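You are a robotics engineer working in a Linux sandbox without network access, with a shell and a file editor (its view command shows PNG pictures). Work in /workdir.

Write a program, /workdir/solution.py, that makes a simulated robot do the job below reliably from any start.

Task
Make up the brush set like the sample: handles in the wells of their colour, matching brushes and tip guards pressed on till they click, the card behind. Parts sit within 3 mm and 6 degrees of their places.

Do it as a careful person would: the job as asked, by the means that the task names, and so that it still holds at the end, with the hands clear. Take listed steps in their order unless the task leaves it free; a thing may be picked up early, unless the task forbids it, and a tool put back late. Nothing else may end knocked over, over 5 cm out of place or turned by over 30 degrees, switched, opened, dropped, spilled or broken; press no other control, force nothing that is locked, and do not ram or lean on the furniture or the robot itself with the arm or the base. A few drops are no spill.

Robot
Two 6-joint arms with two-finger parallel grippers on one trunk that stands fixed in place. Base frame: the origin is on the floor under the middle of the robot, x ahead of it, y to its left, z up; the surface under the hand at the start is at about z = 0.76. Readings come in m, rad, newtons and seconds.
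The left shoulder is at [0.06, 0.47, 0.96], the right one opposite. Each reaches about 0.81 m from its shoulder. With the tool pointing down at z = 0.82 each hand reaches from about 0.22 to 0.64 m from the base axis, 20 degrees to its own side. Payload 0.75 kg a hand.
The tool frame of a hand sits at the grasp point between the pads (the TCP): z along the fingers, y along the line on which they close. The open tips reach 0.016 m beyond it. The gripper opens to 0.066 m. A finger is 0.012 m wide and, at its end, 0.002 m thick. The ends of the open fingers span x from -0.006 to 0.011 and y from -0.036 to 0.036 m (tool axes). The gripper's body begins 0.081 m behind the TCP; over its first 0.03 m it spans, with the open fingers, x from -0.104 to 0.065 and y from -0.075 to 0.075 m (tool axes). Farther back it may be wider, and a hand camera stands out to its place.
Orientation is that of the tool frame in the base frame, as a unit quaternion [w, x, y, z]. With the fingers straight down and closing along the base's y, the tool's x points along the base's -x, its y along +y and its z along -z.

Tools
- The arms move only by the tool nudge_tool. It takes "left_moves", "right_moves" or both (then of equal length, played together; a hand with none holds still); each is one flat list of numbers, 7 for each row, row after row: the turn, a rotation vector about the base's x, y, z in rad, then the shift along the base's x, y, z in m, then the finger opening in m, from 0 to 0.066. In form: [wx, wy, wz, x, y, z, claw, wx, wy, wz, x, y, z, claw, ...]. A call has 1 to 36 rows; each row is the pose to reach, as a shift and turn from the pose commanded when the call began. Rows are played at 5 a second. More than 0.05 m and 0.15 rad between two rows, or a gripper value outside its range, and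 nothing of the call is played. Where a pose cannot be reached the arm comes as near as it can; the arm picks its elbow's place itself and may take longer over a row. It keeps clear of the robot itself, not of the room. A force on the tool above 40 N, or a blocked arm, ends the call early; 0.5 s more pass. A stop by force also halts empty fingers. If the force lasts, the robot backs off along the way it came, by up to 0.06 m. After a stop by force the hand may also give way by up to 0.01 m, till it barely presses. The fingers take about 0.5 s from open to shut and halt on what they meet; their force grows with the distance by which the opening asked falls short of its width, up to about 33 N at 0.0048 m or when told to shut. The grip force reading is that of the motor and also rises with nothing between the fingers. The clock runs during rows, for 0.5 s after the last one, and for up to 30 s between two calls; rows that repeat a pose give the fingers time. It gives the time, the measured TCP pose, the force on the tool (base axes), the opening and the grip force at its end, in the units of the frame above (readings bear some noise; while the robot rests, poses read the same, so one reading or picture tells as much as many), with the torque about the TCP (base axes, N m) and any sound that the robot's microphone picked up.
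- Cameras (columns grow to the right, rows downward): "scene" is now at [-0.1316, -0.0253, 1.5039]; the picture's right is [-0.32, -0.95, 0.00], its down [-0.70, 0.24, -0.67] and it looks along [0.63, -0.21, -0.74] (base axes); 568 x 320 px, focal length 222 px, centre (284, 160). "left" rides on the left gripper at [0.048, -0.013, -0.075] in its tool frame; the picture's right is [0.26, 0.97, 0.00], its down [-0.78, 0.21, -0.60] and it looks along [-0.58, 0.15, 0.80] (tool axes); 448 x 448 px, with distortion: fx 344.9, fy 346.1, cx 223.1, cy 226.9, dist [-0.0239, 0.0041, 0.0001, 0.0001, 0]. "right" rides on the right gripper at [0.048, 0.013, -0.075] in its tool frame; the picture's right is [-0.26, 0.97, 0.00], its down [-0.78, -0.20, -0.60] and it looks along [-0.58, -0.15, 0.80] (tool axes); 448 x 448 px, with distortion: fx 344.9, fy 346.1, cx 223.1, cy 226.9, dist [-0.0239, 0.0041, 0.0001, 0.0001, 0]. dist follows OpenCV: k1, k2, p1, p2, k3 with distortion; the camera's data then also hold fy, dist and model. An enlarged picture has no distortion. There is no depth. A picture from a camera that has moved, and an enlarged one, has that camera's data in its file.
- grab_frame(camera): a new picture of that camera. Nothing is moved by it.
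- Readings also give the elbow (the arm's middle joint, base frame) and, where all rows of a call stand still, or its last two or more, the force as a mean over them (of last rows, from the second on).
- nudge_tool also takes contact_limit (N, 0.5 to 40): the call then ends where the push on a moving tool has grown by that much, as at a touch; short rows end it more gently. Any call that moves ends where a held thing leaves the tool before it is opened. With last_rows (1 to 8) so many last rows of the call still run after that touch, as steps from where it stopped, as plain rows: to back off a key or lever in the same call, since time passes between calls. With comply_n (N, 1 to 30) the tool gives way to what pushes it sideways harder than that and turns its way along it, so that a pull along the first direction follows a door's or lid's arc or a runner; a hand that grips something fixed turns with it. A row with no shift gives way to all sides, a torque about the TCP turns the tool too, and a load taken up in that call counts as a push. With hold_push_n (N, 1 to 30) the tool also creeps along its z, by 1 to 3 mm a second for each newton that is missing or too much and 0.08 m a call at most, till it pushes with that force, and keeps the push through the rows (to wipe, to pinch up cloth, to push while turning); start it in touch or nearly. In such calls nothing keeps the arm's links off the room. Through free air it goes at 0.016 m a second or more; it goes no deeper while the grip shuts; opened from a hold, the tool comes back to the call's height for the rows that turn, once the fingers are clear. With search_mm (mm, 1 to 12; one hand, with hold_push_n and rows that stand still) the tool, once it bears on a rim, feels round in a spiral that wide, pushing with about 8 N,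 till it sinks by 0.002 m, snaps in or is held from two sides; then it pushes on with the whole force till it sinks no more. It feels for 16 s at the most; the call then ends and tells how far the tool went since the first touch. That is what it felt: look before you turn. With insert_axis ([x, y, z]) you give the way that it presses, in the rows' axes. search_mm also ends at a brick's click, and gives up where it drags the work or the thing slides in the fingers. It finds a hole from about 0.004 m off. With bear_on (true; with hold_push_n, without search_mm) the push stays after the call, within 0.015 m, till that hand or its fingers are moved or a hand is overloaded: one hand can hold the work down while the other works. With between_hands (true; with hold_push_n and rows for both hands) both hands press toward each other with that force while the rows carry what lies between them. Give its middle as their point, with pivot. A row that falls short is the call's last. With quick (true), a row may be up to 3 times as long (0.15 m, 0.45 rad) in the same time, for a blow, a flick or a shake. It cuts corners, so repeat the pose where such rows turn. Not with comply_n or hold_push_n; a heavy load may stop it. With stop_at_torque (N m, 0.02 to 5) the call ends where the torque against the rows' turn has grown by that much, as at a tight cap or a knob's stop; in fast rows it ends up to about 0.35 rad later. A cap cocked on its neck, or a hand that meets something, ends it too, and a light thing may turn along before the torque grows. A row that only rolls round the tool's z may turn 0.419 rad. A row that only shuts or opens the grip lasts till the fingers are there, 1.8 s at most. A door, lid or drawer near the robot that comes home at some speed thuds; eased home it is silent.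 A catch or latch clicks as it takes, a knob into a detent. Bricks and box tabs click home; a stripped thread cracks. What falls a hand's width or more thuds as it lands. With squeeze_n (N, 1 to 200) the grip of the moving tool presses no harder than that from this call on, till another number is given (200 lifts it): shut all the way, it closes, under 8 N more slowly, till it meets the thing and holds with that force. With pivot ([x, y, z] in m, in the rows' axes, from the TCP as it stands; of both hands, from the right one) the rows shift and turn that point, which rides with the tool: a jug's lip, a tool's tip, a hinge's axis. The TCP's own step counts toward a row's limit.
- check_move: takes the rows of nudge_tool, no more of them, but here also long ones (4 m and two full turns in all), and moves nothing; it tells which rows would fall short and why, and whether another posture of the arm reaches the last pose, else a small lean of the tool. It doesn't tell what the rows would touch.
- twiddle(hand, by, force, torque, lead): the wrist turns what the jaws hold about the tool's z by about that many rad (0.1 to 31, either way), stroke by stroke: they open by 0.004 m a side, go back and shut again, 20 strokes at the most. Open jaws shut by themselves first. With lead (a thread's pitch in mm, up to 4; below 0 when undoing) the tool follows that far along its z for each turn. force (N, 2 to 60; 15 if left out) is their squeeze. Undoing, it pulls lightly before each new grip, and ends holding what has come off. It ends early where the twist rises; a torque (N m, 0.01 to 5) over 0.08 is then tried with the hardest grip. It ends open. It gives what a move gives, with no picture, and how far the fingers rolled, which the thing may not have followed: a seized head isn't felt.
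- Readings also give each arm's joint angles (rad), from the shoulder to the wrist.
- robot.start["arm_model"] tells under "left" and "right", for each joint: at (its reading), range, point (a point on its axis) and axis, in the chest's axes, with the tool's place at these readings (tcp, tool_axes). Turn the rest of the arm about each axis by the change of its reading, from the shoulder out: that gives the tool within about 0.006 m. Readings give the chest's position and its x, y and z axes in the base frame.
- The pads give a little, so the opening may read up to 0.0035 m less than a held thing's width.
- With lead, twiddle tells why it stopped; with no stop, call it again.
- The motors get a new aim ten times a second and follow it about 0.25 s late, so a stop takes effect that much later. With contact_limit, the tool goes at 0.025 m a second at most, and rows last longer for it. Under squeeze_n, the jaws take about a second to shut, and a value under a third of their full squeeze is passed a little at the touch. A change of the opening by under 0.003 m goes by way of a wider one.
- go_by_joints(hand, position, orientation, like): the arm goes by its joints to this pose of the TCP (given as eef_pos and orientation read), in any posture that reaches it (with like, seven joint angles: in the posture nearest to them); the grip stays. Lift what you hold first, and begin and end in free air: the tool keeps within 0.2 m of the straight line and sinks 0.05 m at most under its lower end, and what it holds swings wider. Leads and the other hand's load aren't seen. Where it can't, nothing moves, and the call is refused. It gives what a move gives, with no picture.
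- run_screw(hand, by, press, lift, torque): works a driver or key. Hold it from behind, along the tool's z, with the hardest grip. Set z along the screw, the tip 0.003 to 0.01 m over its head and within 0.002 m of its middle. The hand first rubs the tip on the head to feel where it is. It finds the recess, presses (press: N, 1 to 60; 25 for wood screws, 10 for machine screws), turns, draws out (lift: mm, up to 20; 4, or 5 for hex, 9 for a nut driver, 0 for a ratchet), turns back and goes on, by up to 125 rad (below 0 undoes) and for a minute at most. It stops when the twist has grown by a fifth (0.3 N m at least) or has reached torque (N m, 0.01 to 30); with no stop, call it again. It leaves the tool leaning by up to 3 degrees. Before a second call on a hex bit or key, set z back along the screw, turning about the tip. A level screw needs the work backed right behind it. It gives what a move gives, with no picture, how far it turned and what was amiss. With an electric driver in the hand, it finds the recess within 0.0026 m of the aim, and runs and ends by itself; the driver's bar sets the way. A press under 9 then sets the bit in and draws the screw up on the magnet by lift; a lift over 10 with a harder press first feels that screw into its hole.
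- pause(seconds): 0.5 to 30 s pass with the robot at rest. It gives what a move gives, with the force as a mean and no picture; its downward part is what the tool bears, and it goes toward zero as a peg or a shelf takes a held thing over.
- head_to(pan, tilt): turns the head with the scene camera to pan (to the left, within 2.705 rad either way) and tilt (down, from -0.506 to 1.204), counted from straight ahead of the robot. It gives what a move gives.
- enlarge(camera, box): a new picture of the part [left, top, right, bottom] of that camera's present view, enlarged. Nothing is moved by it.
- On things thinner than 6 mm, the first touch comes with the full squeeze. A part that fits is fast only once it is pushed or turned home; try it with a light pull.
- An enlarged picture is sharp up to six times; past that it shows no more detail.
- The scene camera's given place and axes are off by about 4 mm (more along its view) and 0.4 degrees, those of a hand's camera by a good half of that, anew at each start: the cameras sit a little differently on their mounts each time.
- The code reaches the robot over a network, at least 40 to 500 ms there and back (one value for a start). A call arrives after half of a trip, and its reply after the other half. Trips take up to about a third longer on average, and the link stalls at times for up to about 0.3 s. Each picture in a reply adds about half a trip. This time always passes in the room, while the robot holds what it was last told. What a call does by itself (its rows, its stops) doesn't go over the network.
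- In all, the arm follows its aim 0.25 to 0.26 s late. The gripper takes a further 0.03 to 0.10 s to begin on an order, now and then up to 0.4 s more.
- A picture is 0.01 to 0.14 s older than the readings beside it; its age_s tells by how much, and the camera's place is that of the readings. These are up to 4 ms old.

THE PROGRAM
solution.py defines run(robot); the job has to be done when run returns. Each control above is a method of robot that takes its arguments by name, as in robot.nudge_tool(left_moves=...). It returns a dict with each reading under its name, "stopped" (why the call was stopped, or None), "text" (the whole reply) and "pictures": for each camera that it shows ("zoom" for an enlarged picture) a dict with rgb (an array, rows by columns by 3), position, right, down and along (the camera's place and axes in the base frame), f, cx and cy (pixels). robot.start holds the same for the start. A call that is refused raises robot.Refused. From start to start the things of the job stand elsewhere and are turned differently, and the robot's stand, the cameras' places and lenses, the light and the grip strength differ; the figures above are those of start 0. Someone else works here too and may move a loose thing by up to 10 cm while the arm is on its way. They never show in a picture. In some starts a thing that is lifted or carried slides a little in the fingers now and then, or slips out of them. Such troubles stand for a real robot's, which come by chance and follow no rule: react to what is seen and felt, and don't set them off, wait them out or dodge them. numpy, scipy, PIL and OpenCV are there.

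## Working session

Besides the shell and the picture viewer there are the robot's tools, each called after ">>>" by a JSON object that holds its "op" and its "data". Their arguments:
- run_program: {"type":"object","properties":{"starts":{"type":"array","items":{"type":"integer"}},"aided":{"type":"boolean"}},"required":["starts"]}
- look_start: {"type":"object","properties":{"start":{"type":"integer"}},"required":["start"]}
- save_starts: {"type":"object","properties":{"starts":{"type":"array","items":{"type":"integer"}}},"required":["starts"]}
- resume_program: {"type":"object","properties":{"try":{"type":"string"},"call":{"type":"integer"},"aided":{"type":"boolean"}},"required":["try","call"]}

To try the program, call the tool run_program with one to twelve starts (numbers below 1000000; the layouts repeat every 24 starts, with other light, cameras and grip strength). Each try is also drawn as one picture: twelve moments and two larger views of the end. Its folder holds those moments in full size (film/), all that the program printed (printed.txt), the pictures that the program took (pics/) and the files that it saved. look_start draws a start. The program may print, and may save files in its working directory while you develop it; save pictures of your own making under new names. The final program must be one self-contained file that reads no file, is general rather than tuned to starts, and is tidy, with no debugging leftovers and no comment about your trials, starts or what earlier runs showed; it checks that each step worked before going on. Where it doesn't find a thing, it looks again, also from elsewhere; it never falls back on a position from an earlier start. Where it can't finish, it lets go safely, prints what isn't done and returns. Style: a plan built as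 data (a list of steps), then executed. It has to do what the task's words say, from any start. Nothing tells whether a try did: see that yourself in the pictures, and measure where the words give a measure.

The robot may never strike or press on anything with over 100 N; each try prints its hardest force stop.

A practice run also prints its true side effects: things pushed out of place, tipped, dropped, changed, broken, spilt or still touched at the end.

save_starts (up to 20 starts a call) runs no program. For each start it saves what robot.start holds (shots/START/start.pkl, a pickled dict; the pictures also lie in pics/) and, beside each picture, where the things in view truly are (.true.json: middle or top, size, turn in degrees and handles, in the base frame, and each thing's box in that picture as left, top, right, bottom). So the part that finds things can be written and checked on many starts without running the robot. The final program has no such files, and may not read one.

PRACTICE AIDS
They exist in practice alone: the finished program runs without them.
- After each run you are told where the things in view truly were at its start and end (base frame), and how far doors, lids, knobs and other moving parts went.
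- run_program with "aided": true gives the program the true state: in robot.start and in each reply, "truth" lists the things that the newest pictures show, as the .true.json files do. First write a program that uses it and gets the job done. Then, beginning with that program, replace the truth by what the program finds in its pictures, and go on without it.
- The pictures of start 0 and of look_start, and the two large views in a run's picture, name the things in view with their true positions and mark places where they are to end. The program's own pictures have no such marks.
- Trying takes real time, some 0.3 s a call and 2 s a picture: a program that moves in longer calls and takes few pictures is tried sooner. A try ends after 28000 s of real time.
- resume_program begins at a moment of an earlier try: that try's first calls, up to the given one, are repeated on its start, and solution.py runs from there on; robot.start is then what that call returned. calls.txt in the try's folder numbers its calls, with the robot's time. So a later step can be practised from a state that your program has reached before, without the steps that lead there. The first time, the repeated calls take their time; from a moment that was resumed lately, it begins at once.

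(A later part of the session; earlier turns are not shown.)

```bash
cd /workdir && awk '/plan blue brush/{f=1} f' runs/025_start113/log.txt | grep -v "settle\|shows\|found\|spots\|CHECK" | cut -c1-180 | head -100
```

```text
 461.0 #261 plan blue brush right 8.726 [0.0,0.2,2.3,-0.4,0.4,1.8] 0.009 False
 471.8 #263 sight blue brush [0.3921,-0.4625,0.7725] [0.4,0.1,-0.9,-0.1,1.7,-0.9] 0.8776
 475.0 #266 sight blue brush [0.3918,-0.4627,0.7726] [-0.3,-0.2,0.1,-0.1,0.3,-0.3] 0.8102
 476.5 #267   at e [2.0,2.2,1.7] w23.6 F [-2.8,1.2,4.6] 
 477.9 #268   shut e [0.9,1.1,-0.7] w12.6 F [-4.9,-0.1,1.7] 
 479.5 #269   up e [-0.9,-1.8,-0.4] w12.6 F [0.0,0.4,-5.9] 
 479.5 #270 held blue brush [-0.5,1.0,-0.1,-0.0,-0.1,0.6] 0.0126 0.7471
 493.0 #273 held blue brush [-0.3,-0.4,-0.0,0.0,-0.3,-0.0] 0.0126 0.9273
 493.0 #273 sight blue handle [0.4640,-0.2134,0.7669] [0.6,0.4,-1.2,-0.0,-0.0,0.0] 0.8667
 494.5 #275 held blue brush [0.5,-0.2,-0.1,-0.0,0.2,-0.1] 0.0126 0.9107
 494.5 #275 sight blue handle [0.4641,-0.2134,0.7668] [0.2,0.1,-0.0,0.0,-0.0,0.0] 0.7925
 502.1 #279   over e [-0.3,0.5,0.1] w12.6 F [-2.8,-1.7,4.0] off [-0.4,0.5,4.1]
 503.5 #280   enter e [-0.3,-0.1,-0.8] w12.6 F [-2.6,-0.8,3.9] off [-0.5,-0.1,-6.4]
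 504.7 #281   down e [0.3,0.6,2.9] w12.6 F [-3.2,-1.9,7.4] off [0.4,0.8,-11.0]
 505.7 #282   press 5 e [0.4,0.7,2.7] w12.6 F [-1.5,-0.7,10.0] off [0.5,0.9,-11.2]
 506.8 #283   press 9 e [0.3,0.8,2.6] w12.6 F [-3.0,-0.6,15.1] off [0.5,1.0,-11.3]
 507.8 #284   press 13 e [0.5,0.9,2.4] w12.6 F [-1.2,-0.8,16.7] off [0.6,1.0,-11.5]
 508.8 #285   press 17 e [0.1,0.9,2.2] w12.6 F [-0.7,-0.1,22.2] off [0.2,1.1,-11.7]
 511.8 #288 held blue brush [-0.6,0.5,-0.3,-0.0,0.7,-0.2] 0.0126 0.7528
 518.0 #291 watch [6.3,7.8] beside -1.555 surprise 0.3088 [0.1,0.2]
 520.3 #292   over e [-0.6,0.3,-0.0] w12.6 F [-2.0,-0.1,3.9] off [0.1,-0.1,4.0]
 521.7 #293   enter e [-0.5,-0.3,0.2] w12.6 F [-3.2,-0.6,4.1] off [0.2,-0.6,-5.3]
 522.7 #294   enter e [-0.3,-0.3,-0.8] w12.6 F [-2.2,-0.9,4.6] off [0.4,-0.7,-9.3]
 524.0 #295   down e [-0.3,0.7,3.6] w12.6 F [-3.0,-1.2,7.7] off [0.5,0.5,-10.3]
 525.0 #296   press 5 e [-0.4,1.1,3.3] w12.6 F [-4.5,-0.7,10.8] off [0.5,1.0,-10.5]
 526.0 #297   press 9 e [-0.5,1.3,3.2] w12.6 F [-4.1,-1.2,17.3] off [0.3,1.2,-10.7]
 527.0 #298   press 13 e [-0.5,1.3,3.0] w12.6 F [-2.7,-2.5,19.1] off [0.3,1.2,-10.9]
 528.1 #299   press 17 e [-0.5,1.4,2.9] w12.6 F [-3.2,-1.7,24.4] off [0.3,1.3,-11.0]
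 531.2 #302 held blue brush [0.0,-0.2,-0.0,0.0,-0.4,-0.2] 0.0126 0.7556
 533.1 #305 watch [6.3,7.8] beside -1.572 surprise 0.2817 [0.3,0.4]
 537.7 #308 watch [9.3,3.6] beside -1.627 surprise -0.03536 [0.3,0.4]
 539.9 #309   over e [-0.5,0.5,-0.3] w12.6 F [-2.9,-1.3,3.6] off [0.5,-0.7,3.6]
 541.4 #310   enter e [-0.2,-1.3,-0.3] w12.6 F [-3.1,-1.4,4.2] off [1.0,-2.5,-5.8]
 542.6 #311   down e [0.3,0.5,3.8] w12.6 F [-2.6,-0.7,7.6] off [1.6,-0.5,-10.1]
 543.6 #312   press 5 e [-0.5,1.7,3.5] w12.6 F [-3.3,-0.4,11.5] off [0.8,0.8,-10.4]
 544.7 #313   press 9 e [-0.8,2.0,3.2] w12.6 F [-3.9,-0.5,14.4] off [0.4,1.1,-10.7]
 545.7 #314   press 13 e [-1.0,1.9,3.1] w12.6 F [-3.3,-1.3,19.0] off [0.3,1.1,-10.8]
 546.7 #315   press 17 e [-0.8,2.0,3.0] w12.6 F [-2.6,-0.7,23.1] off [0.5,1.1,-10.9]
 549.8 #318 held blue brush [0.2,-0.1,-0.3,0.0,0.8,-0.1] 0.0126 0.7416
 556.0 #324 watch [6.2,7.8] beside -1.944 surprise 0.1926 [0.4,0.5]
 559.3 #327 watch [3.3,9.5] beside -2.192 surprise 0.1952 [0.2,0.8]
 565.7 #330 watch [8.6,5.1] beside -1.521 surprise -0.5013 [-0.4,1.0]
 569.8 #332   over e [0.0,-0.5,0.4] w12.6 F [-2.5,-0.1,4.0] off [-1.3,1.4,4.4]
 571.2 #333   enter e [-0.2,-0.8,0.6] w12.6 F [-3.3,-1.1,4.7] off [-1.5,1.2,-4.9]
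 572.3 #334   enter e [0.2,-0.6,-0.1] w12.6 F [-3.1,-0.9,3.8] off [-1.1,1.4,-8.6]
 573.6 #335   down e [1.1,-0.5,3.5] w12.6 F [-2.2,-1.9,6.9] off [-0.0,1.6,-10.4]
 574.6 #336   press 5 e [1.1,-0.6,3.3] w12.6 F [-3.4,-2.1,10.8] off [-0.0,1.5,-10.6]
 575.7 #337   press 9 e [1.2,-0.5,3.1] w12.6 F [-2.9,-1.1,15.9] off [0.1,1.6,-10.8]
 576.7 #338   press 13 e [1.3,-0.6,3.0] w12.6 F [-2.6,-0.2,19.9] off [0.2,1.5,-10.9]
 577.7 #339   press 17 e [0.9,-0.8,2.8] w12.6 F [-1.2,-1.9,21.5] off [-0.3,1.3,-11.1]
 580.8 #342 held blue brush [0.2,0.0,-0.2,0.0,0.4,0.1] 0.0126 0.7333
 586.0 #348 watch [7.6,6.5] beside -0.777 surprise -0.4707 [-0.7,0.7]
 589.9 #351 watch [3.3,9.4] beside 0.2105 surprise -0.04496 [-0.7,0.7]
 594.1 #353   over e [-0.5,-0.1,0.1] w12.6 F [-2.3,-1.7,4.0] off [-3.1,2.1,4.1]
 595.5 #354   enter e [1.2,-0.9,1.0] w12.6 F [-1.7,-0.7,3.1] off [-1.3,1.3,-4.5]
 596.5 #355   enter e [1.0,-1.6,0.6] w12.6 F [-2.8,-1.1,4.4] off [-1.7,0.5,-7.9]
 597.7 #356   down e [1.2,-1.2,3.2] w12.6 F [-1.4,-1.6,6.9] off [-1.2,1.0,-10.7]
 598.7 #357   press 5 e [1.7,-1.1,2.9] w12.6 F [-2.7,-2.4,10.4] off [-0.7,1.2,-10.9]
 599.8 #358   press 9 e [1.6,-0.9,2.7] w12.6 F [-2.3,-2.3,15.1] off [-0.7,1.3,-11.1]
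 600.8 #359   press 13 e [1.8,-1.0,2.6] w12.6 F [-2.9,-1.4,19.3] off [-0.6,1.3,-11.3]
 601.8 #360   press 17 e [1.6,-0.9,2.5] w12.6 F [-3.3,-2.5,23.1] off [-0.8,1.4,-11.3]
 604.9 #363 held blue brush [-0.1,-0.0,-0.2,0.0,0.5,-0.0] 0.0126 0.7303
 606.9 #366 watch [3.3,9.4] beside 0.3129 surprise 0.01081 [-0.7,0.7]
 610.8 #369 watch [7.6,6.5] beside -1.024 surprise 0.007954 [-0.7,0.7]
 613.2 #370   over e [0.3110,-0.2835,0.8052] w12.6 F [-2.3,-0.9,4.2] off [2.8,-1.6,4.9]
 614.6 #371   enter e [0.9,-0.2,5.2] w12.6 F [-3.2,-1.6,8.0] off [3.6,-1.4,-0.1]
 615.8 #373 held blue brush [-0.1,0.5,-0.0,-0.0,-0.2,-0.1] 0.0126 0.7753
 623.7 #382 watch [4.9,8.7] beside -1.406 surprise -0.3079 [-0.8,0.4]
 626.7 #385 watch [3.3,9.4] beside -2.327 surprise 0.3342 [-1.1,0.7]
 629.1 #386   over e [-0.3,-0.0,-0.3] w12.6 F [-2.3,-1.5,4.5] off [-5.0,2.3,3.7]
 630.5 #387   enter e [0.8,0.9,5.1] w12.6 F [-2.4,-2.1,8.6] off [-3.5,3.4,-0.2]
 631.7 #389 held blue brush [-0.3,-0.3,-0.1,0.0,0.1,0.0] 0.0126 0.7356
 633.7 #392 watch [3.3,9.4] beside -0.06307 surprise 0.08808 [-1.1,0.8]
 636.6 #395 watch [4.9,8.7] beside -0.6696 surprise -0.1743 [-1.4,0.9]
 639.0 #398 watch [4.9,8.7] beside -0.8872 surprise 0.1104 [-1.3,0.8]
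 641.8 #401 watch [3.3,9.4] beside -0.2497 surprise -0.1177 [-1.1,0.8]
 644.1 #402   over e [-0.2,-0.1,-0.3] w12.6 F [-2.0,-2.0,3.8] off [-2.2,1.1,3.7]
 645.6 #403   enter e [0.5,-0.4,0.2] w12.6 F [-2.0,-1.5,4.6] off [-1.6,0.7,-5.3]
 646.6 #404   enter e [-0.1,-0.5,0.1] w12.6 F [-2.7,-1.5,5.4] off [-2.2,0.6,-8.5]
 647.8 #405   down e [1.2,-0.2,3.8] w12.6 F [-2.2,-0.5,6.8] off [-0.7,1.1,-10.1]
 648.8 #406   press 5 e [0.8,-0.3,3.6] w12.6 F [-1.6,-0.5,8.9] off [-1.1,1.1,-10.3]
 649.9 #407   press 9 e [0.9,-0.3,3.3] w12.6 F [-1.6,-1.3,16.5] off [-1.0,1.1,-10.6]
 651.1 #408   press 13 e [1.1,-0.3,3.3] w12.6 F [-1.9,-1.0,19.0] off [-0.8,1.1,-10.6]
 652.1 #409   press 17 e [1.2,-0.4,3.2] w12.6 F [-0.9,-1.4,24.1] off [-0.7,1.0,-10.7]
 655.4 #412 held blue brush [0.8,-0.1,0.3,-0.0,-1.8,-0.3] 0.0126 0.8556
 655.4 #412 TROUBLE the blue brush does not go in @ fit_next>deliver>insert
 658.3 #414 SURVEY
 675.2 #422 stand score 3.146
 675.2 #423 set [0.3,0.1,0.2,0.2,0.0,0.2] 0.7797
 675.2 #425 held blue brush [-1.3,0.1,-0.3,0.0,0.3,0.1] 0.0126 0.6207
 690.4 #428 held blue brush [1.6,-0.4,-0.0,0.0,0.4,0.3] 0.0126 0.9245
 690.4 #428 sight blue handle [0.4640,-0.2125,0.7668] [0.6,1.2,-1.3,-0.1,0.0,-0.0] 0.9
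 692.2 #430 held blue brush [0.7,-0.0,-0.0,-0.0,0.1,0.2] 0.0126 0.9107
 692.2 #430 sight blue handle [0.4648,-0.2121,0.7666] [0.8,0.5,-0.2,-0.1,-0.0,0.0] 0.902
 696.1 #432   over e [-0.1,-0.1,-0.6] w12.6 F [-3.7,0.1,3.7] off [-0.2,-0.0,3.3]
 697.5 #433   enter e [-0.3,-0.1,-0.6] w12.6 F [-2.5,-0.5,4.4] off [-0.5,-0.1,-6.2]
 698.8 #434   down e [0.9,0.2,2.3] w12.6 F [-4.9,-1.6,8.1] off [0.9,0.4,-11.6]
 699.8 #435   press 5 e [0.9,0.1,2.0] w12.6 F [-3.8,-0.9,11.1] off [0.9,0.4,-11.9]
 700.8 #436   press 9 e [0.8,0.1,1.9] w12.6 F [-1.8,-1.7,14.8] off [0.8,0.4,-12.0]
 702.0 #437   press 13 e [0.2,-0.2,1.8] w12.6 F [-3.2,-2.5,19.0] off [0.3,0.0,-12.1]
```

```bash
cd /workdir; ls; ls src dev | head -150; wc -l src/*.py
```

```text
dev
lay.py
pics
runs
shots
solution.py
src
start0
v.png
v2.png
dev:
__pycache__
a.txt
b.txt
build.py
cal.pkl
colstat.py
core.py
devjob.py
drops.py
ed.py
ex.py
ex2.py
ex3.py
ex4.py
held_stats.py
hooks.py
kin.py
lay2.py
lg.sh
lint.py
old_j_job.txt
old_k_card.txt
refit.py
solution_024.py
src_bak_023
stats.py
t1.py
t10.py
t11.py
t12.py
t13.py
t14.py
t15.py
t16.py
t17.py
t18.py
t19.py
t2.py
t20.py
t21.py
t22.py
t23.py
t24.py
t25.py
t26.py
t27.py
t28.py
t29.py
t3.py
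t30.py
t31.py
t32.py
t33.py
t34.py
t35.py
t36.py
t37.py
t38.py
t39.py
t4.py
t40.py
t41.py
t42.py
t43.py
t44.py
t45.py
t46.py
t47.py
t48.py
t5.py
t50.py
t6.py
t7.py
t8.py
t9.py
tile.py
vis0.py

src:
a_geometry.py
b_arm.py
c_vision.py
d_stand.py
e_parts.py
f_room.py
g_cell.py
h_find.py
i_survey.py
j_job.py
k_card.py
l_plan.py
    98 src/a_geometry.py
   265 src/b_arm.py
   227 src/c_vision.py
   121 src/d_stand.py
   127 src/e_parts.py
   157 src/f_room.py
   301 src/g_cell.py
   184 src/h_find.py
   236 src/i_survey.py
   387 src/j_job.py
   242 src/k_card.py
    98 src/l_plan.py
  2443 total
```

```bash
cd /workdir; cat src/a_geometry.py src/b_arm.py src/c_vision.py
```

```text
import copy
from collections import namedtuple
from contextlib import suppress
from itertools import product

import numpy as np
import cv2
from scipy.optimize import least_squares
from scipy.spatial.transform import Rotation

MM = 0.001
DEG = np.pi / 180
UP = np.array([0.0, 0.0, 1.0])
UNITS = np.repeat([MM, DEG], 3)


class Setback(Exception):
    """A step did not work out and may be tried again."""


class Stopped(Setback):
    """An arm did not get to the end of its move."""


# ---------------------------------------------------------------- geometry

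def norm(v):
    return float(np.linalg.norm(v))


def unit(v):
    return np.asarray(v, float) / max(norm(v), 1e-12)


def turn(vector):
    return cv2.Rodrigues(np.asarray(vector, float))[0]


def turn_of(matrix):
    return Rotation.from_matrix(matrix).as_rotvec()


def turn_between(a, b):
    """The shortest rotation vector that takes direction a to direction b."""
    axis = np.cross(a, b)
    return unit(axis) * np.arctan2(norm(axis), np.dot(a, b))


def about(axis, angle):
    """Rotation matrices about a coordinate axis, for an angle or an array of them."""
    angle = np.asarray(angle, float)
    i, j = (axis + 1) % 3, (axis + 2) % 3
    out = np.zeros(angle.shape + (3, 3))
    out[..., axis, axis] = 1
    out[..., i, i] = out[..., j, j] = np.cos(angle)
    out[..., j, i] = np.sin(angle)
    out[..., i, j] = -np.sin(angle)
    return out


def frame(rotation, place=(0, 0, 0)):
    out = np.eye(4)
    out[:3, :3], out[:3, 3] = rotation, place
    return out


def level(x, y, z, yaw=0.0):
    return frame(about(2, yaw), (x, y, z))


def yaw_of(pose):
    return float(np.arctan2(pose[1, 0], pose[0, 0]))


def inverse(pose):
    return frame(pose[:3, :3].T, -pose[:3, :3].T @ pose[:3, 3])


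def carry(pose, points):
    return np.asarray(points, float) @ pose[:3, :3].T + pose[:3, 3]


def shifted(pose, by):
    return frame(pose[:3, :3], pose[:3, 3] + by)


def twisted(pose, twist):
    """The pose shifted by twist[:3] and turned about its own origin by twist[3:]."""
    return frame(turn(twist[3:]) @ pose[:3, :3], pose[:3, 3] + twist[:3])


def twist_to(pose, goal):
    return np.r_[goal[:3, 3] - pose[:3, 3], turn_of(goal[:3, :3] @ pose[:3, :3].T)]


def tool_axes(heading, tilt):
    """Fingers down, then swung by tilt to point toward heading; they close level."""
    return about(2, heading) @ about(1, -tilt) @ np.diag([-1.0, 1.0, -1.0])
# ---------------------------------------------------------------- the arms

JOINTS = [0, 1, 3, 4, 5, 6]          # of the seven readings, the third is no joint
UPPER_ARM, ELBOW_BEND, FOREARM, HAND = 0.3059, 0.1974, 0.3, 0.1997
DEAD_BAND = np.array([5, 12, 6, 5, 7, 5]) * 1e-3     # rad that friction holds each joint
LAG = np.array([3.5, 12, 5.5, 4, 4.5, 3]) * 1e-3      # rad that it stops short of its aim
STIFFNESS = np.array([100, 265, 227, 20, 110, 10])    # N m for each rad that a joint is off its aim
STRAIGHT = 0.035          # with the wrist bent by less, a pose does not tell how the forearm is rolled
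FULL_OPEN = 0.066


class Arm:
    """Kinematics and driver of one arm. Poses are true ones: readings plus joint offsets."""

    def __init__(self, link, side):
        model = link.start["arm_model"][side]
        self.link, self.side = link, side
        self.sign = 1 if side == "right" else -1
        self.shoulder = np.add(model["point"][1], link.reply["chest position"])
        self.limits = np.array(model["range"])[JOINTS]
        self.offsets = np.zeros(6)
        self.mount_error = np.zeros(6)
        self.given_mount = inverse(self.read_pose) @ given_pose(link.start["pictures"][side])
        self.opening = min(self.width, FULL_OPEN)
        self.held = None          # a part and its pose in the tool frame
        self.taken_at = None      # that part's pose and the arm's posture when it was taken
        self.rest()
        self.commanded, self.synced = self.read_pose, False

    def reading(self, name):
        return self.link.reply[f"{self.side}_{name}"]

    @property
    def read_joints(self):
        return np.array(self.reading("joint angles"))[JOINTS]

    @property
    def read_pose(self):
        rotation = Rotation.from_quat(np.roll(self.reading("orientation"), -1))
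        return frame(rotation.as_matrix(), self.reading("eef_pos"))

    @property
    def width(self):
        return self.reading("grip_width")

    @property
    def grips(self):
        """Whether the fingers are shut on something."""
        return self.opening == 0 and self.width > 0.8 * MM

    @property
    def joints(self):
        return self.read_joints + self.offsets

    @property
    def pose(self):
        return self.correction(self.read_joints, self.offsets) @ self.read_pose

    @property
    def mount(self):
        return self.given_mount @ twisted(np.eye(4), self.mount_error)

    def correction(self, read_joints, offsets):
        return self.forward(read_joints + offsets) @ inverse(self.forward(read_joints))

    def chain(self, q):
        """Elbow, wrist and tool pose for joint angles, or for an array of them."""
        q = np.asarray(q, float)
        swing = about(2, self.sign * q[..., 0])
        elbow = self.shoulder + (swing @ about(1, q[..., 1] + ELBOW_BEND))[..., 2] * UPPER_ARM
        fore = swing @ about(1, q[..., 1] + q[..., 2])
        wrist = elbow + fore[..., 2] * FOREARM
        tool = np.zeros(q.shape[:-1] + (4, 4))
        tool[..., :3, :3] = (fore @ about(2, self.sign * q[..., 3]) @ about(1, q[..., 4])
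                             @ about(2, self.sign * q[..., 5]))
        tool[..., :3, 3] = wrist + tool[..., :3, 2] * HAND
        tool[..., 3, 3] = 1
        return elbow, wrist, tool

    def forward(self, q):
        return self.chain(q)[2]

    def postures(self, pose):
        """The joint angles, within their limits, that give a tool pose."""
        reach = pose[:3, 3] - pose[:3, 2] * HAND - self.shoulder
        span = norm(reach)
        if not 0.05 < span < UPPER_ARM + FOREARM - 2 * MM:
            return []
        swing = np.arctan2(reach[1], reach[0])
        at_shoulder = np.arccos((UPPER_ARM ** 2 + span ** 2 - FOREARM ** 2) / (2 * UPPER_ARM * span))
        at_elbow = np.arccos((UPPER_ARM ** 2 + FOREARM ** 2 - span ** 2) / (2 * UPPER_ARM * FOREARM))
        upper = np.arccos(reach[2] / span) - at_shoulder
        fore = upper + np.pi - at_elbow
        m = (about(2, swing) @ about(1, fore)).T @ pose[:3, :3]
        out = []
        for s in (1, -1):
            q = np.array([self.sign * swing, upper - ELBOW_BEND, fore - upper + ELBOW_BEND,
                          self.sign * np.arctan2(s * m[1, 2], s * m[0, 2]),
                          s * np.arccos(np.clip(m[2, 2], -1, 1)),
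                          self.sign * np.arctan2(s * m[2, 1], -s * m[2, 0])])
            if self.allows(q):
                out.append(q)
        return out

    def allows(self, q):
        read = q - self.offsets
        return np.all((read > self.limits[:, 0] + 0.06) & (read < self.limits[:, 1] - 0.06))

    def posture_near(self, pose, near):
        found = self.postures(pose)
        return min(found, key=lambda q: norm(q - near)) if found else None

    def line(self, q, goal):
        """Postures along the straight way from posture q to a tool pose, or None."""
        start = self.forward(q)
        twist = twist_to(start, goal)
        count = int(max(norm(twist[:3]) / 0.01, norm(twist[3:]) / 0.08)) + 1
        out = []
        for i in range(1, count + 1):
            following = self.posture_near(twisted(start, twist * i / count), q)
            if following is None or np.abs(following - q).max() > 0.4:
                return None
            out.append(following)
            q = following
        return out

    def jacobian(self, q):
        poses = self.forward(q + np.vstack([np.zeros(6), np.eye(6) * 1e-5]))
        return np.array([twist_to(poses[0], pose) for pose in poses[1:]]).T / 1e-5

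    def aim_for(self, q):
        """The pose to command so that the arm, for all its sag and friction, rests in posture q."""
        elbow, wrist, _ = self.chain(q)
        sag = np.zeros(6)
        sag[1] = 0.043 * norm((wrist - self.shoulder)[:2])
        sag[2] = 0.022 * norm((wrist - elbow)[:2])
        aim = q - self.offsets - sag + LAG * self.sense + self.trim + self.push
        aim[4] = np.copysign(max(abs(aim[4]), STRAIGHT), aim[4])
        return self.forward(aim)

    def play(self, postures, pushes=None, **options):
        """Plays postures as rows, with further rows between them where steps are too long."""
        aims = [self.commanded]
        for i, q in enumerate(postures):
            self.sense = np.clip(self.sense + 4 * (q - self.target) / DEAD_BAND, -1, 1)
            self.target, self.push = q, self.push if pushes is None else pushes[i]
            twist = twist_to(aims[-1], self.aim_for(q))
            count = int(max(norm(twist[:3]) / 0.048, norm(twist[3:]) / 0.145)) + 1
            aims += [twisted(aims[-1], twist * k / count) for k in range(1, count + 1)]
        for first in range(1, len(aims), 36):
            rows = []
            for aim in aims[first:first + 36]:
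                twist = twist_to(self.commanded, aim)
                rows += [*twist[3:], *twist[:3], self.opening]
            reply = self.link.call("nudge_tool", **{f"{self.side}_moves": [float(x) for x in rows]},
                                   **options)
            self.commanded = aim
            if reply["stopped"]:
                self.lose_aim()
                raise Stopped(f"the {self.side} arm was stopped: {reply['stopped']}")
            if "out of reach" in reply["text"] and norm(twist_to(self.read_pose, aim) / UNITS) > 20:
                self.lose_aim()
                raise Stopped(f"the {self.side} arm could not follow")
        if np.abs(self.joints - self.target).max() > 0.5:
            self.lose_aim()
            raise Stopped(f"the {self.side} arm has taken another posture")

    def rest(self):
        """Takes the posture that the arm is in for the one that it should be in."""
        self.target, (self.trim, self.sense, self.push) = self.joints, np.zeros((3, 6))

    def lose_aim(self):
        """After a move that ended early, guesses the commanded pose from where the arm is."""
        self.rest()
        self.commanded, self.synced = self.aim_for(self.target), False

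    def follow(self, way, speed, **options):
        """Moves through a list of postures, easing in and out; speed 1 is the fastest."""
        way = np.vstack([self.target, way])
        way = np.vstack([np.linspace(a, b, int(np.abs(b - a).max() / 0.04) + 1, endpoint=False)
                         for a, b in zip(way, way[1:])] + [way[-1]])
        poses = self.forward(way)
        steps = np.abs([twist_to(a, b) for a, b in zip(poses, poses[1:])])
        effort = np.max([np.linalg.norm(steps[:, :3], axis=1) / 0.04,
                         np.linalg.norm(steps[:, 3:], axis=1) / 0.12,
                         np.abs(np.diff(way, axis=0)).max(1) / 0.13], 0) / speed
        effort *= 1 + (np.abs(way[1:, 4] - self.offsets[4]) < 4 * STRAIGHT)
        done = np.r_[0, np.cumsum(effort + 1e-9)]
        count = int(done[-1]) + 2
        pace = np.minimum(1, np.minimum(np.arange(1, count + 1), np.arange(count, 0, -1)) / 2)
        marks = np.cumsum(pace) / pace.sum() * done[-1]
        self.play(np.array([np.interp(marks, done, joint) for joint in way.T]).T, **options)

    def glide(self, pose, speed, **options):
        way = self.line(self.target, pose)
        if way is None:
            raise Setback(f"the {self.side} arm cannot go straight there")
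        self.follow(way, speed, **options)

    def settle(self, pose, back=UP, tolerance=0.6 * MM, tries=5):
        """Comes to a pose from one side, with a better aim each time, till it rests there.

        Every joint arrives the way that it turns when the tool goes on from there, so that
        friction holds it back by the same amount each time and in the move that follows.
        """
        q = self.posture_near(pose, self.target)
        if q is None:
            raise Setback(f"out of the {self.side} arm's reach")
        jacobian = self.jacobian(q)
        lead = np.linalg.solve(jacobian, np.r_[back * 0.007, 0, 0, 0])
        lead = np.where(lead < 0, -1, 1) * np.maximum(np.abs(lead), 1.4 * DEAD_BAND)
        if norm(self.forward(self.target)[:3, 3] - pose[:3, 3]) > 0.025:
            self.glide(self.forward(q + lead), 0.6)
        for attempt in range(tries):
            self.play([q + lead * share for share in (1, 1, 0.6, 0.25, 0, 0)])
            miss = twist_to(self.pose, pose)
            self.link.trace("settle", self.side, attempt, -miss[:3] / MM, (self.joints - q) * 1e3, self.trim * 1e3, np.sign(lead))
            if norm(miss[:3] - 0.7 * back * (miss[:3] @ back)) < tolerance:
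                break
            self.trim = self.trim + np.linalg.solve(jacobian, miss) * max(0.3, 0.6 / (attempt + 1))

    def press(self, force, point):
        """Presses straight down at a point with so many newtons, by aiming beyond the posture."""
        load = np.array([0, 0, -force])
        lever = point - self.forward(self.target)[:3, 3]
        push = self.jacobian(self.target).T @ np.r_[load, np.cross(lever, load)] / STIFFNESS
        steps = int(abs(push[1] - self.push[1]) / 0.009) + 1
        pushes = [*np.linspace(self.push, push, steps + 1)[1:], push]
        self.play([self.target] * len(pushes), pushes)

    def grip(self, opening, **options):
        self.opening = float(np.clip(opening, 0, FULL_OPEN))
        self.play([self.target] * 3, **options)

    def jump(self, q):
        """Goes to a posture by the joints; this also makes the commanded pose known."""
        self.rest()
        aim = self.aim_for(q)
        self.link.call("go_by_joints", hand=self.side, position=aim[:3, 3].tolist(),
                       orientation=np.roll(Rotation.from_matrix(aim[:3, :3]).as_quat(), 1).tolist(),
                       like=np.insert(q - self.offsets, 2, 0.0).tolist())
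        self.commanded, self.target, self.synced = aim, q, True


class Link:
    """The robot, with its newest readings."""

    def __init__(self, robot):
        self.robot, self.start, self.reply = robot, robot.start, robot.start
        self.clicks = 0

    def trace(self, *what):
        pass

    def call(self, name, **arguments):
        try:
            reply = getattr(self.robot, name)(**arguments)
        except self.robot.Refused as refusal:
            raise Setback(f"{name} was refused: {refusal}") from None
        if "left_eef_pos" in reply:
            self.reply = reply
        self.clicks += any(f"heard: {sound}" in reply["text"] for sound in ("snap", "click"))
        return reply


# ---------------------------------------------------------------- pictures

COLOURS = ("red", "yellow", "green", "blue")
PALEST = 0.35          # the least vividness that a glossy surface has


def given_pose(data):
    left, _, right = np.linalg.svd(np.array([data["right"], data["down"], data["along"]], float).T)
    return frame(left @ right, data["position"])


def vividness(rgb, colour):
    """How strongly pixels show a colour; above 1 they have it for sure."""
    r, g, b = np.moveaxis(np.asarray(rgb, np.float32), -1, 0)
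    if colour == "red":
        return np.minimum((r - g) / (0.4 * r + 4), (r - b) / (0.42 * r + 4)) * (g - b < 0.27 * (r - b))
    if colour == "yellow":
        return (g - b) / (0.46 * g + 5) * ((g > 0.57 * r) & (g < 1.05 * r))
    if colour == "green":
        return np.minimum(g - r, g - b) / (0.2 * g + 4)
    if colour == "blue":
        return np.minimum((b - r) / (0.28 * b + 4), (b - g) / (0.17 * b + 3))
    return np.minimum((b - r) / (0.2 * b + 4), (g - r) / (0.15 * g + 1))      # the card's dark blue band


class Picture:
    def __init__(self, data, pose):
        self.rgb = np.ascontiguousarray(data["rgb"], np.uint8)
        self.values = self.rgb.astype(np.float32)
        self.size = np.array(self.rgb.shape[1::-1])
        self.given, self.pose = given_pose(data), pose
        self.focal = np.array([data["f"], data.get("fy", data["f"])], float)
        self.centre = np.array([data["cx"], data["cy"]], float)
        self.dist = np.array(data.get("dist", np.zeros(2)), float)
        self.masks = {}
        self.covered = np.zeros(self.rgb.shape[:2], np.uint8)

    def project(self, points):
        local = carry(inverse(self.pose), points)
        flat = local[..., :2] / np.maximum(local[..., 2:], 0.01)
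        r2 = np.minimum((flat ** 2).sum(-1, keepdims=True), 1.5)
        return flat * (1 + self.dist[0] * r2 + self.dist[1] * r2 ** 2) * self.focal + self.centre

    def rays(self, pixels):
        flat = bent = (np.asarray(pixels, float) - self.centre) / self.focal
        for _ in range(3):
            r2 = (flat ** 2).sum(-1, keepdims=True)
            flat = bent / (1 + self.dist[0] * r2 + self.dist[1] * r2 ** 2)
        return np.concatenate([flat, np.ones_like(r2)], -1) @ self.pose[:3, :3].T

    def at_height(self, pixels, z):
        rays, eye = self.rays(pixels), self.pose[:3, 3]
        return eye + rays * (z - eye[2]) / np.minimum(rays[..., 2:], -1e-3)

    def shows(self, pixels, border=2):
        inside = np.clip(pixels, border, self.size - 1 - border)
        return np.all(inside == pixels, -1) & (self.at(self.covered, inside) == 0)

    def at(self, layer, pixels):
        """The values of an array of the picture's size at the nearest pixels."""
        nearest = np.clip(np.round(pixels).astype(int), 0, self.size - 1)
        return layer[nearest[..., 1], nearest[..., 0]]

    def behind(self, bodies):
        """The picture with convex bodies, each a set of points, marked as covering it."""
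        out = copy.copy(self)
        out.covered = self.covered.copy()
        for points in bodies:
            pixels = np.clip(self.project(points), -5000, 5000).astype(np.int32)
            if carry(inverse(self.pose), points)[:, 2].min() > 0:
                cv2.fillConvexPoly(out.covered, cv2.convexHull(pixels), 1)
        return out

    def sample(self, pixels):
        pixels = pixels.astype(np.float32)
        return cv2.remap(self.values, pixels[..., 0], pixels[..., 1], cv2.INTER_LINEAR,
                         borderMode=cv2.BORDER_REPLICATE)

    def mask(self, colour):
        if colour not in self.masks:
            self.masks[colour] = vividness(cv2.GaussianBlur(self.values, (0, 0), 0.6), colour) > 1
        return self.masks[colour]

    def scale(self, point):
        """Pixels to a metre at a point."""
        return self.focal[0] / max((point - self.pose[:3, 3]) @ self.pose[:3, 2], 0.02)

    def edges(self, pixels, normals, colour, reach, gloss):
        """How far along each outward normal the colour ends, and where it was found to.

        A shiny rim may hide the colour for the last gloss pixels. With no colour, any edge will do.
        """
        steps = np.arange(-2 * int(reach + gloss + 3), 2 * int(reach + 3) + 1) / 2
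        profile = self.sample(pixels[:, None] + normals[:, None] * steps[:, None])
        slope = np.linalg.norm(np.roll(profile, -1, 1) - np.roll(profile, 1, 1), axis=-1)
        score = slope * (np.abs(steps) <= reach)
        if colour:
            vivid = vividness(profile, colour)
            coloured = vivid > np.clip(0.7 * np.percentile(vivid, 90, axis=1, keepdims=True), PALEST, 1)
            score *= np.any([np.roll(coloured, k, 1) for k in range(4, 5 + int(2 * gloss))], 0)
            score *= ~np.roll(coloured, -4, 1)
        else:
            crest = slope >= np.maximum(np.roll(slope, 1, 1), np.roll(slope, -1, 1))
            score, slope = (np.minimum(v, 30 + 0.05 * v) for v in (score * crest, slope))
        best = (score / (1 + (steps / reach) ** 2)).argmax(1)
        rows = np.arange(len(best))[:, None]
        around = np.clip(best[:, None] + np.arange(-3, 4), 0, len(steps) - 1)
        peak = score[rows[:, 0], best]
        weights = np.maximum(slope[rows, around] - 0.4 * peak[:, None], 0) + 1e-9
        return (weights * steps[around]).sum(1) / weights.sum(1), peak > 8


def circle(radius, centre, count=48):
    angles = np.arange(count) * 2 * np.pi / count
    return np.c_[np.cos(angles), np.sin(angles), 0 * angles] * radius + centre


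def fit_edges(pic, pose, spread, borders, first_reach=2.5 * MM):
    """Fits a pose to colour edges.

    spread is the covariance of the pose's twist; borders(pic, pose) lists (colour, points,
    next points), each pair a short piece of edge with the colour on its right in the picture.
    Returns the pose, the picture's information about it and the share of the edges that fit.
    """
    prior, start = np.linalg.inv(spread), pose
    information, share = np.zeros((6, 6)), 0.0
    scale = pic.scale(pose[:3, 3])
    for least, span in ((4, first_reach), (3, 1.2 * MM), (2, 0.6 * MM), (2, 0.5 * MM)):
        reach = max(least, span * scale)
        points, normals, targets, count = [], [], [], 0
        for colour, here, there in borders(pic, pose):
            pixels = pic.project(carry(pose, here))
            along = pic.project(carry(pose, there)) - pixels
            normal = along[:, ::-1] * [1, -1] / (np.linalg.norm(along, axis=1, keepdims=True) + 1e-9)
            pixels, here = pixels + along / 2, (here + there) / 2
            seen = pic.shows(pixels, 4)
            if seen.any():
                offset, found = pic.edges(pixels[seen], normal[seen], colour, reach, 0.7 * MM * scale)
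                points.append(here[seen][found])
                normals.append(normal[seen][found])
                targets.append((pixels[seen] + normal[seen] * offset[:, None])[found])
                count += int(seen.sum())
        if sum(map(len, points)) < 10:
            return start, np.zeros((6, 6)), 0.0
        points, normals, targets = np.vstack(points), np.vstack(normals), np.vstack(targets)
        noise = max(0.35, reach / 5)
        swell, unsure = 0.0, 0.3 + 0.06 * MM * scale       # blur and gloss shift all edges alike
        for _ in range(4):
            world = carry(pose, points)
            pixels = pic.project(world)
            miss = ((targets - pixels) * normals).sum(1)
            push = np.stack([((pic.project(world + d) - pixels) * normals).sum(1) / 1e-5
                             for d in np.eye(3) * 1e-5], 1)
            rows = np.c_[push, np.cross(world - pose[:3, 3], push)]
            weights = 1 / (1 + ((miss - swell) / (1.5 * noise)) ** 2) ** 2 / (4 * noise ** 2)
            total, alike = weights.sum() + unsure ** -2, weights @ rows
            swell = weights @ miss / total
            information = rows.T @ (rows * weights[:, None]) - np.outer(alike, alike) / total
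            pull = rows.T @ (weights * (miss - swell)) + prior @ twist_to(pose, start)
            pose = twisted(pose, np.linalg.solve(information + prior, pull))
        share = float((np.abs(miss) < max(0.9, 0.3 * MM * scale)).sum() / count)
    return pose, information, share


def likely_shifts(pic, pose, spread, point, most):
    """A grid of the shifts in the picture that a point of an unsure pose may have.

    Also returns how unlikely each is, and the matrix that turns a shift into the pose's twist.
    """
    push = (pic.project(point + np.eye(3) * 1e-5) - pic.project(point)).T / 1e-5
    push = push @ np.c_[np.eye(3), -np.cross(np.eye(3), point - pose[:3, 3])]
    seen = push @ spread @ push.T + 4 * np.eye(2)
    span = np.minimum(3.5 * np.sqrt(np.diag(seen)), most).astype(int)
    shifts = np.stack(np.meshgrid(*(np.arange(-s, s + 1) for s in span)), -1)
    return shifts, (shifts @ np.linalg.inv(seen) * shifts).sum(-1), spread @ push.T @ np.linalg.inv(seen)


def line_up(pic, pose, spread, colour, outlines, hiding):
    """Shifts a pose till its outlines in the picture cover the likeliest patch of its colour.

    The bodies in hiding lie in front of it and shift with it.
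    """
    points, pixels = (np.vstack(v) for v in zip(*outlines))
    middle = carry(pose, points.mean(0))
    shifts, costs, twists = likely_shifts(pic, pose, spread, middle, 250)
    band = int(max(2, 2.5 * MM * pic.scale(middle)))
    corner = np.floor(pixels.min(0)).astype(int) - band
    if np.ptp(pixels, axis=0).max() > 2 * pic.size.max():
        return pose
    shape = np.zeros(np.ceil(pixels.max(0) - corner).astype(int)[::-1] + band + 1, np.uint8)
    for _, outline in outlines:
        cv2.fillConvexPoly(shape, np.round(outline - corner).astype(np.int32), 1)
    template = 2.0 * shape - cv2.dilate(shape, np.ones((2 * band + 1,) * 2))
    for body in hiding:
        cv2.fillConvexPoly(template, cv2.convexHull((pic.project(body) - corner).astype(np.int32)), 0)
    span = shifts[-1, -1]
    votes = ((pic.mask(colour) - 0.35) * (pic.covered == 0)).astype(np.float32)
    window = cv2.warpAffine(votes, np.c_[np.eye(2), span - corner],
                            tuple(int(v) for v in np.array(shape.shape[::-1]) + 2 * span))
    match = cv2.matchTemplate(window, template.astype(np.float32), cv2.TM_CCORR) / shape.sum()
    return twisted(pose, twists @ shifts.reshape(-1, 2)[(match - 0.015 * costs).argmax()])


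def snap_to_edges(pic, poses, spread, borders):
    """Of some poses, each free to shift across the picture, the one whose borders lie on edges best."""
    blurred, best = cv2.GaussianBlur(pic.values, (0, 0), 1.0), (-np.inf, poses[0])
    slopes = np.stack([cv2.Sobel(blurred, cv2.CV_32F, *order) / 8 for order in ((1, 0), (0, 1))], -1)
    for rank, pose in enumerate(poses):
        (_, here, there), = borders(pic, pose)
        pixels = pic.project(carry(pose, here))
        normals = (pic.project(carry(pose, there)) - pixels)[:, ::-1] * [1, -1]
        shown = pic.shows(pixels, 4)
        if shown.sum() > 20:
            pixels, normals = pixels[shown], normals[shown] / np.linalg.norm(normals[shown], axis=1)[:, None]
            shifts, costs, twists = likely_shifts(pic, pose, spread, carry(pose, here.mean(0)), 35)
            shifts, costs = shifts.reshape(-1, 2), costs.ravel()
            across = np.linalg.norm((pic.at(slopes, pixels + shifts[:, None]) * normals[:, None]).sum(-1), axis=-1)
            match = np.minimum(across / 8, 1).mean(1) - 0.01 * costs - 0.002 * rank
            if match.max() > best[0]:
                best = match.max(), twisted(pose, twists @ shifts[match.argmax()])
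    return best[1]


def spread_of(shift, turns):
    return np.diag(np.r_[np.ones(3) * shift, np.ones(3) * turns] ** 2)
```

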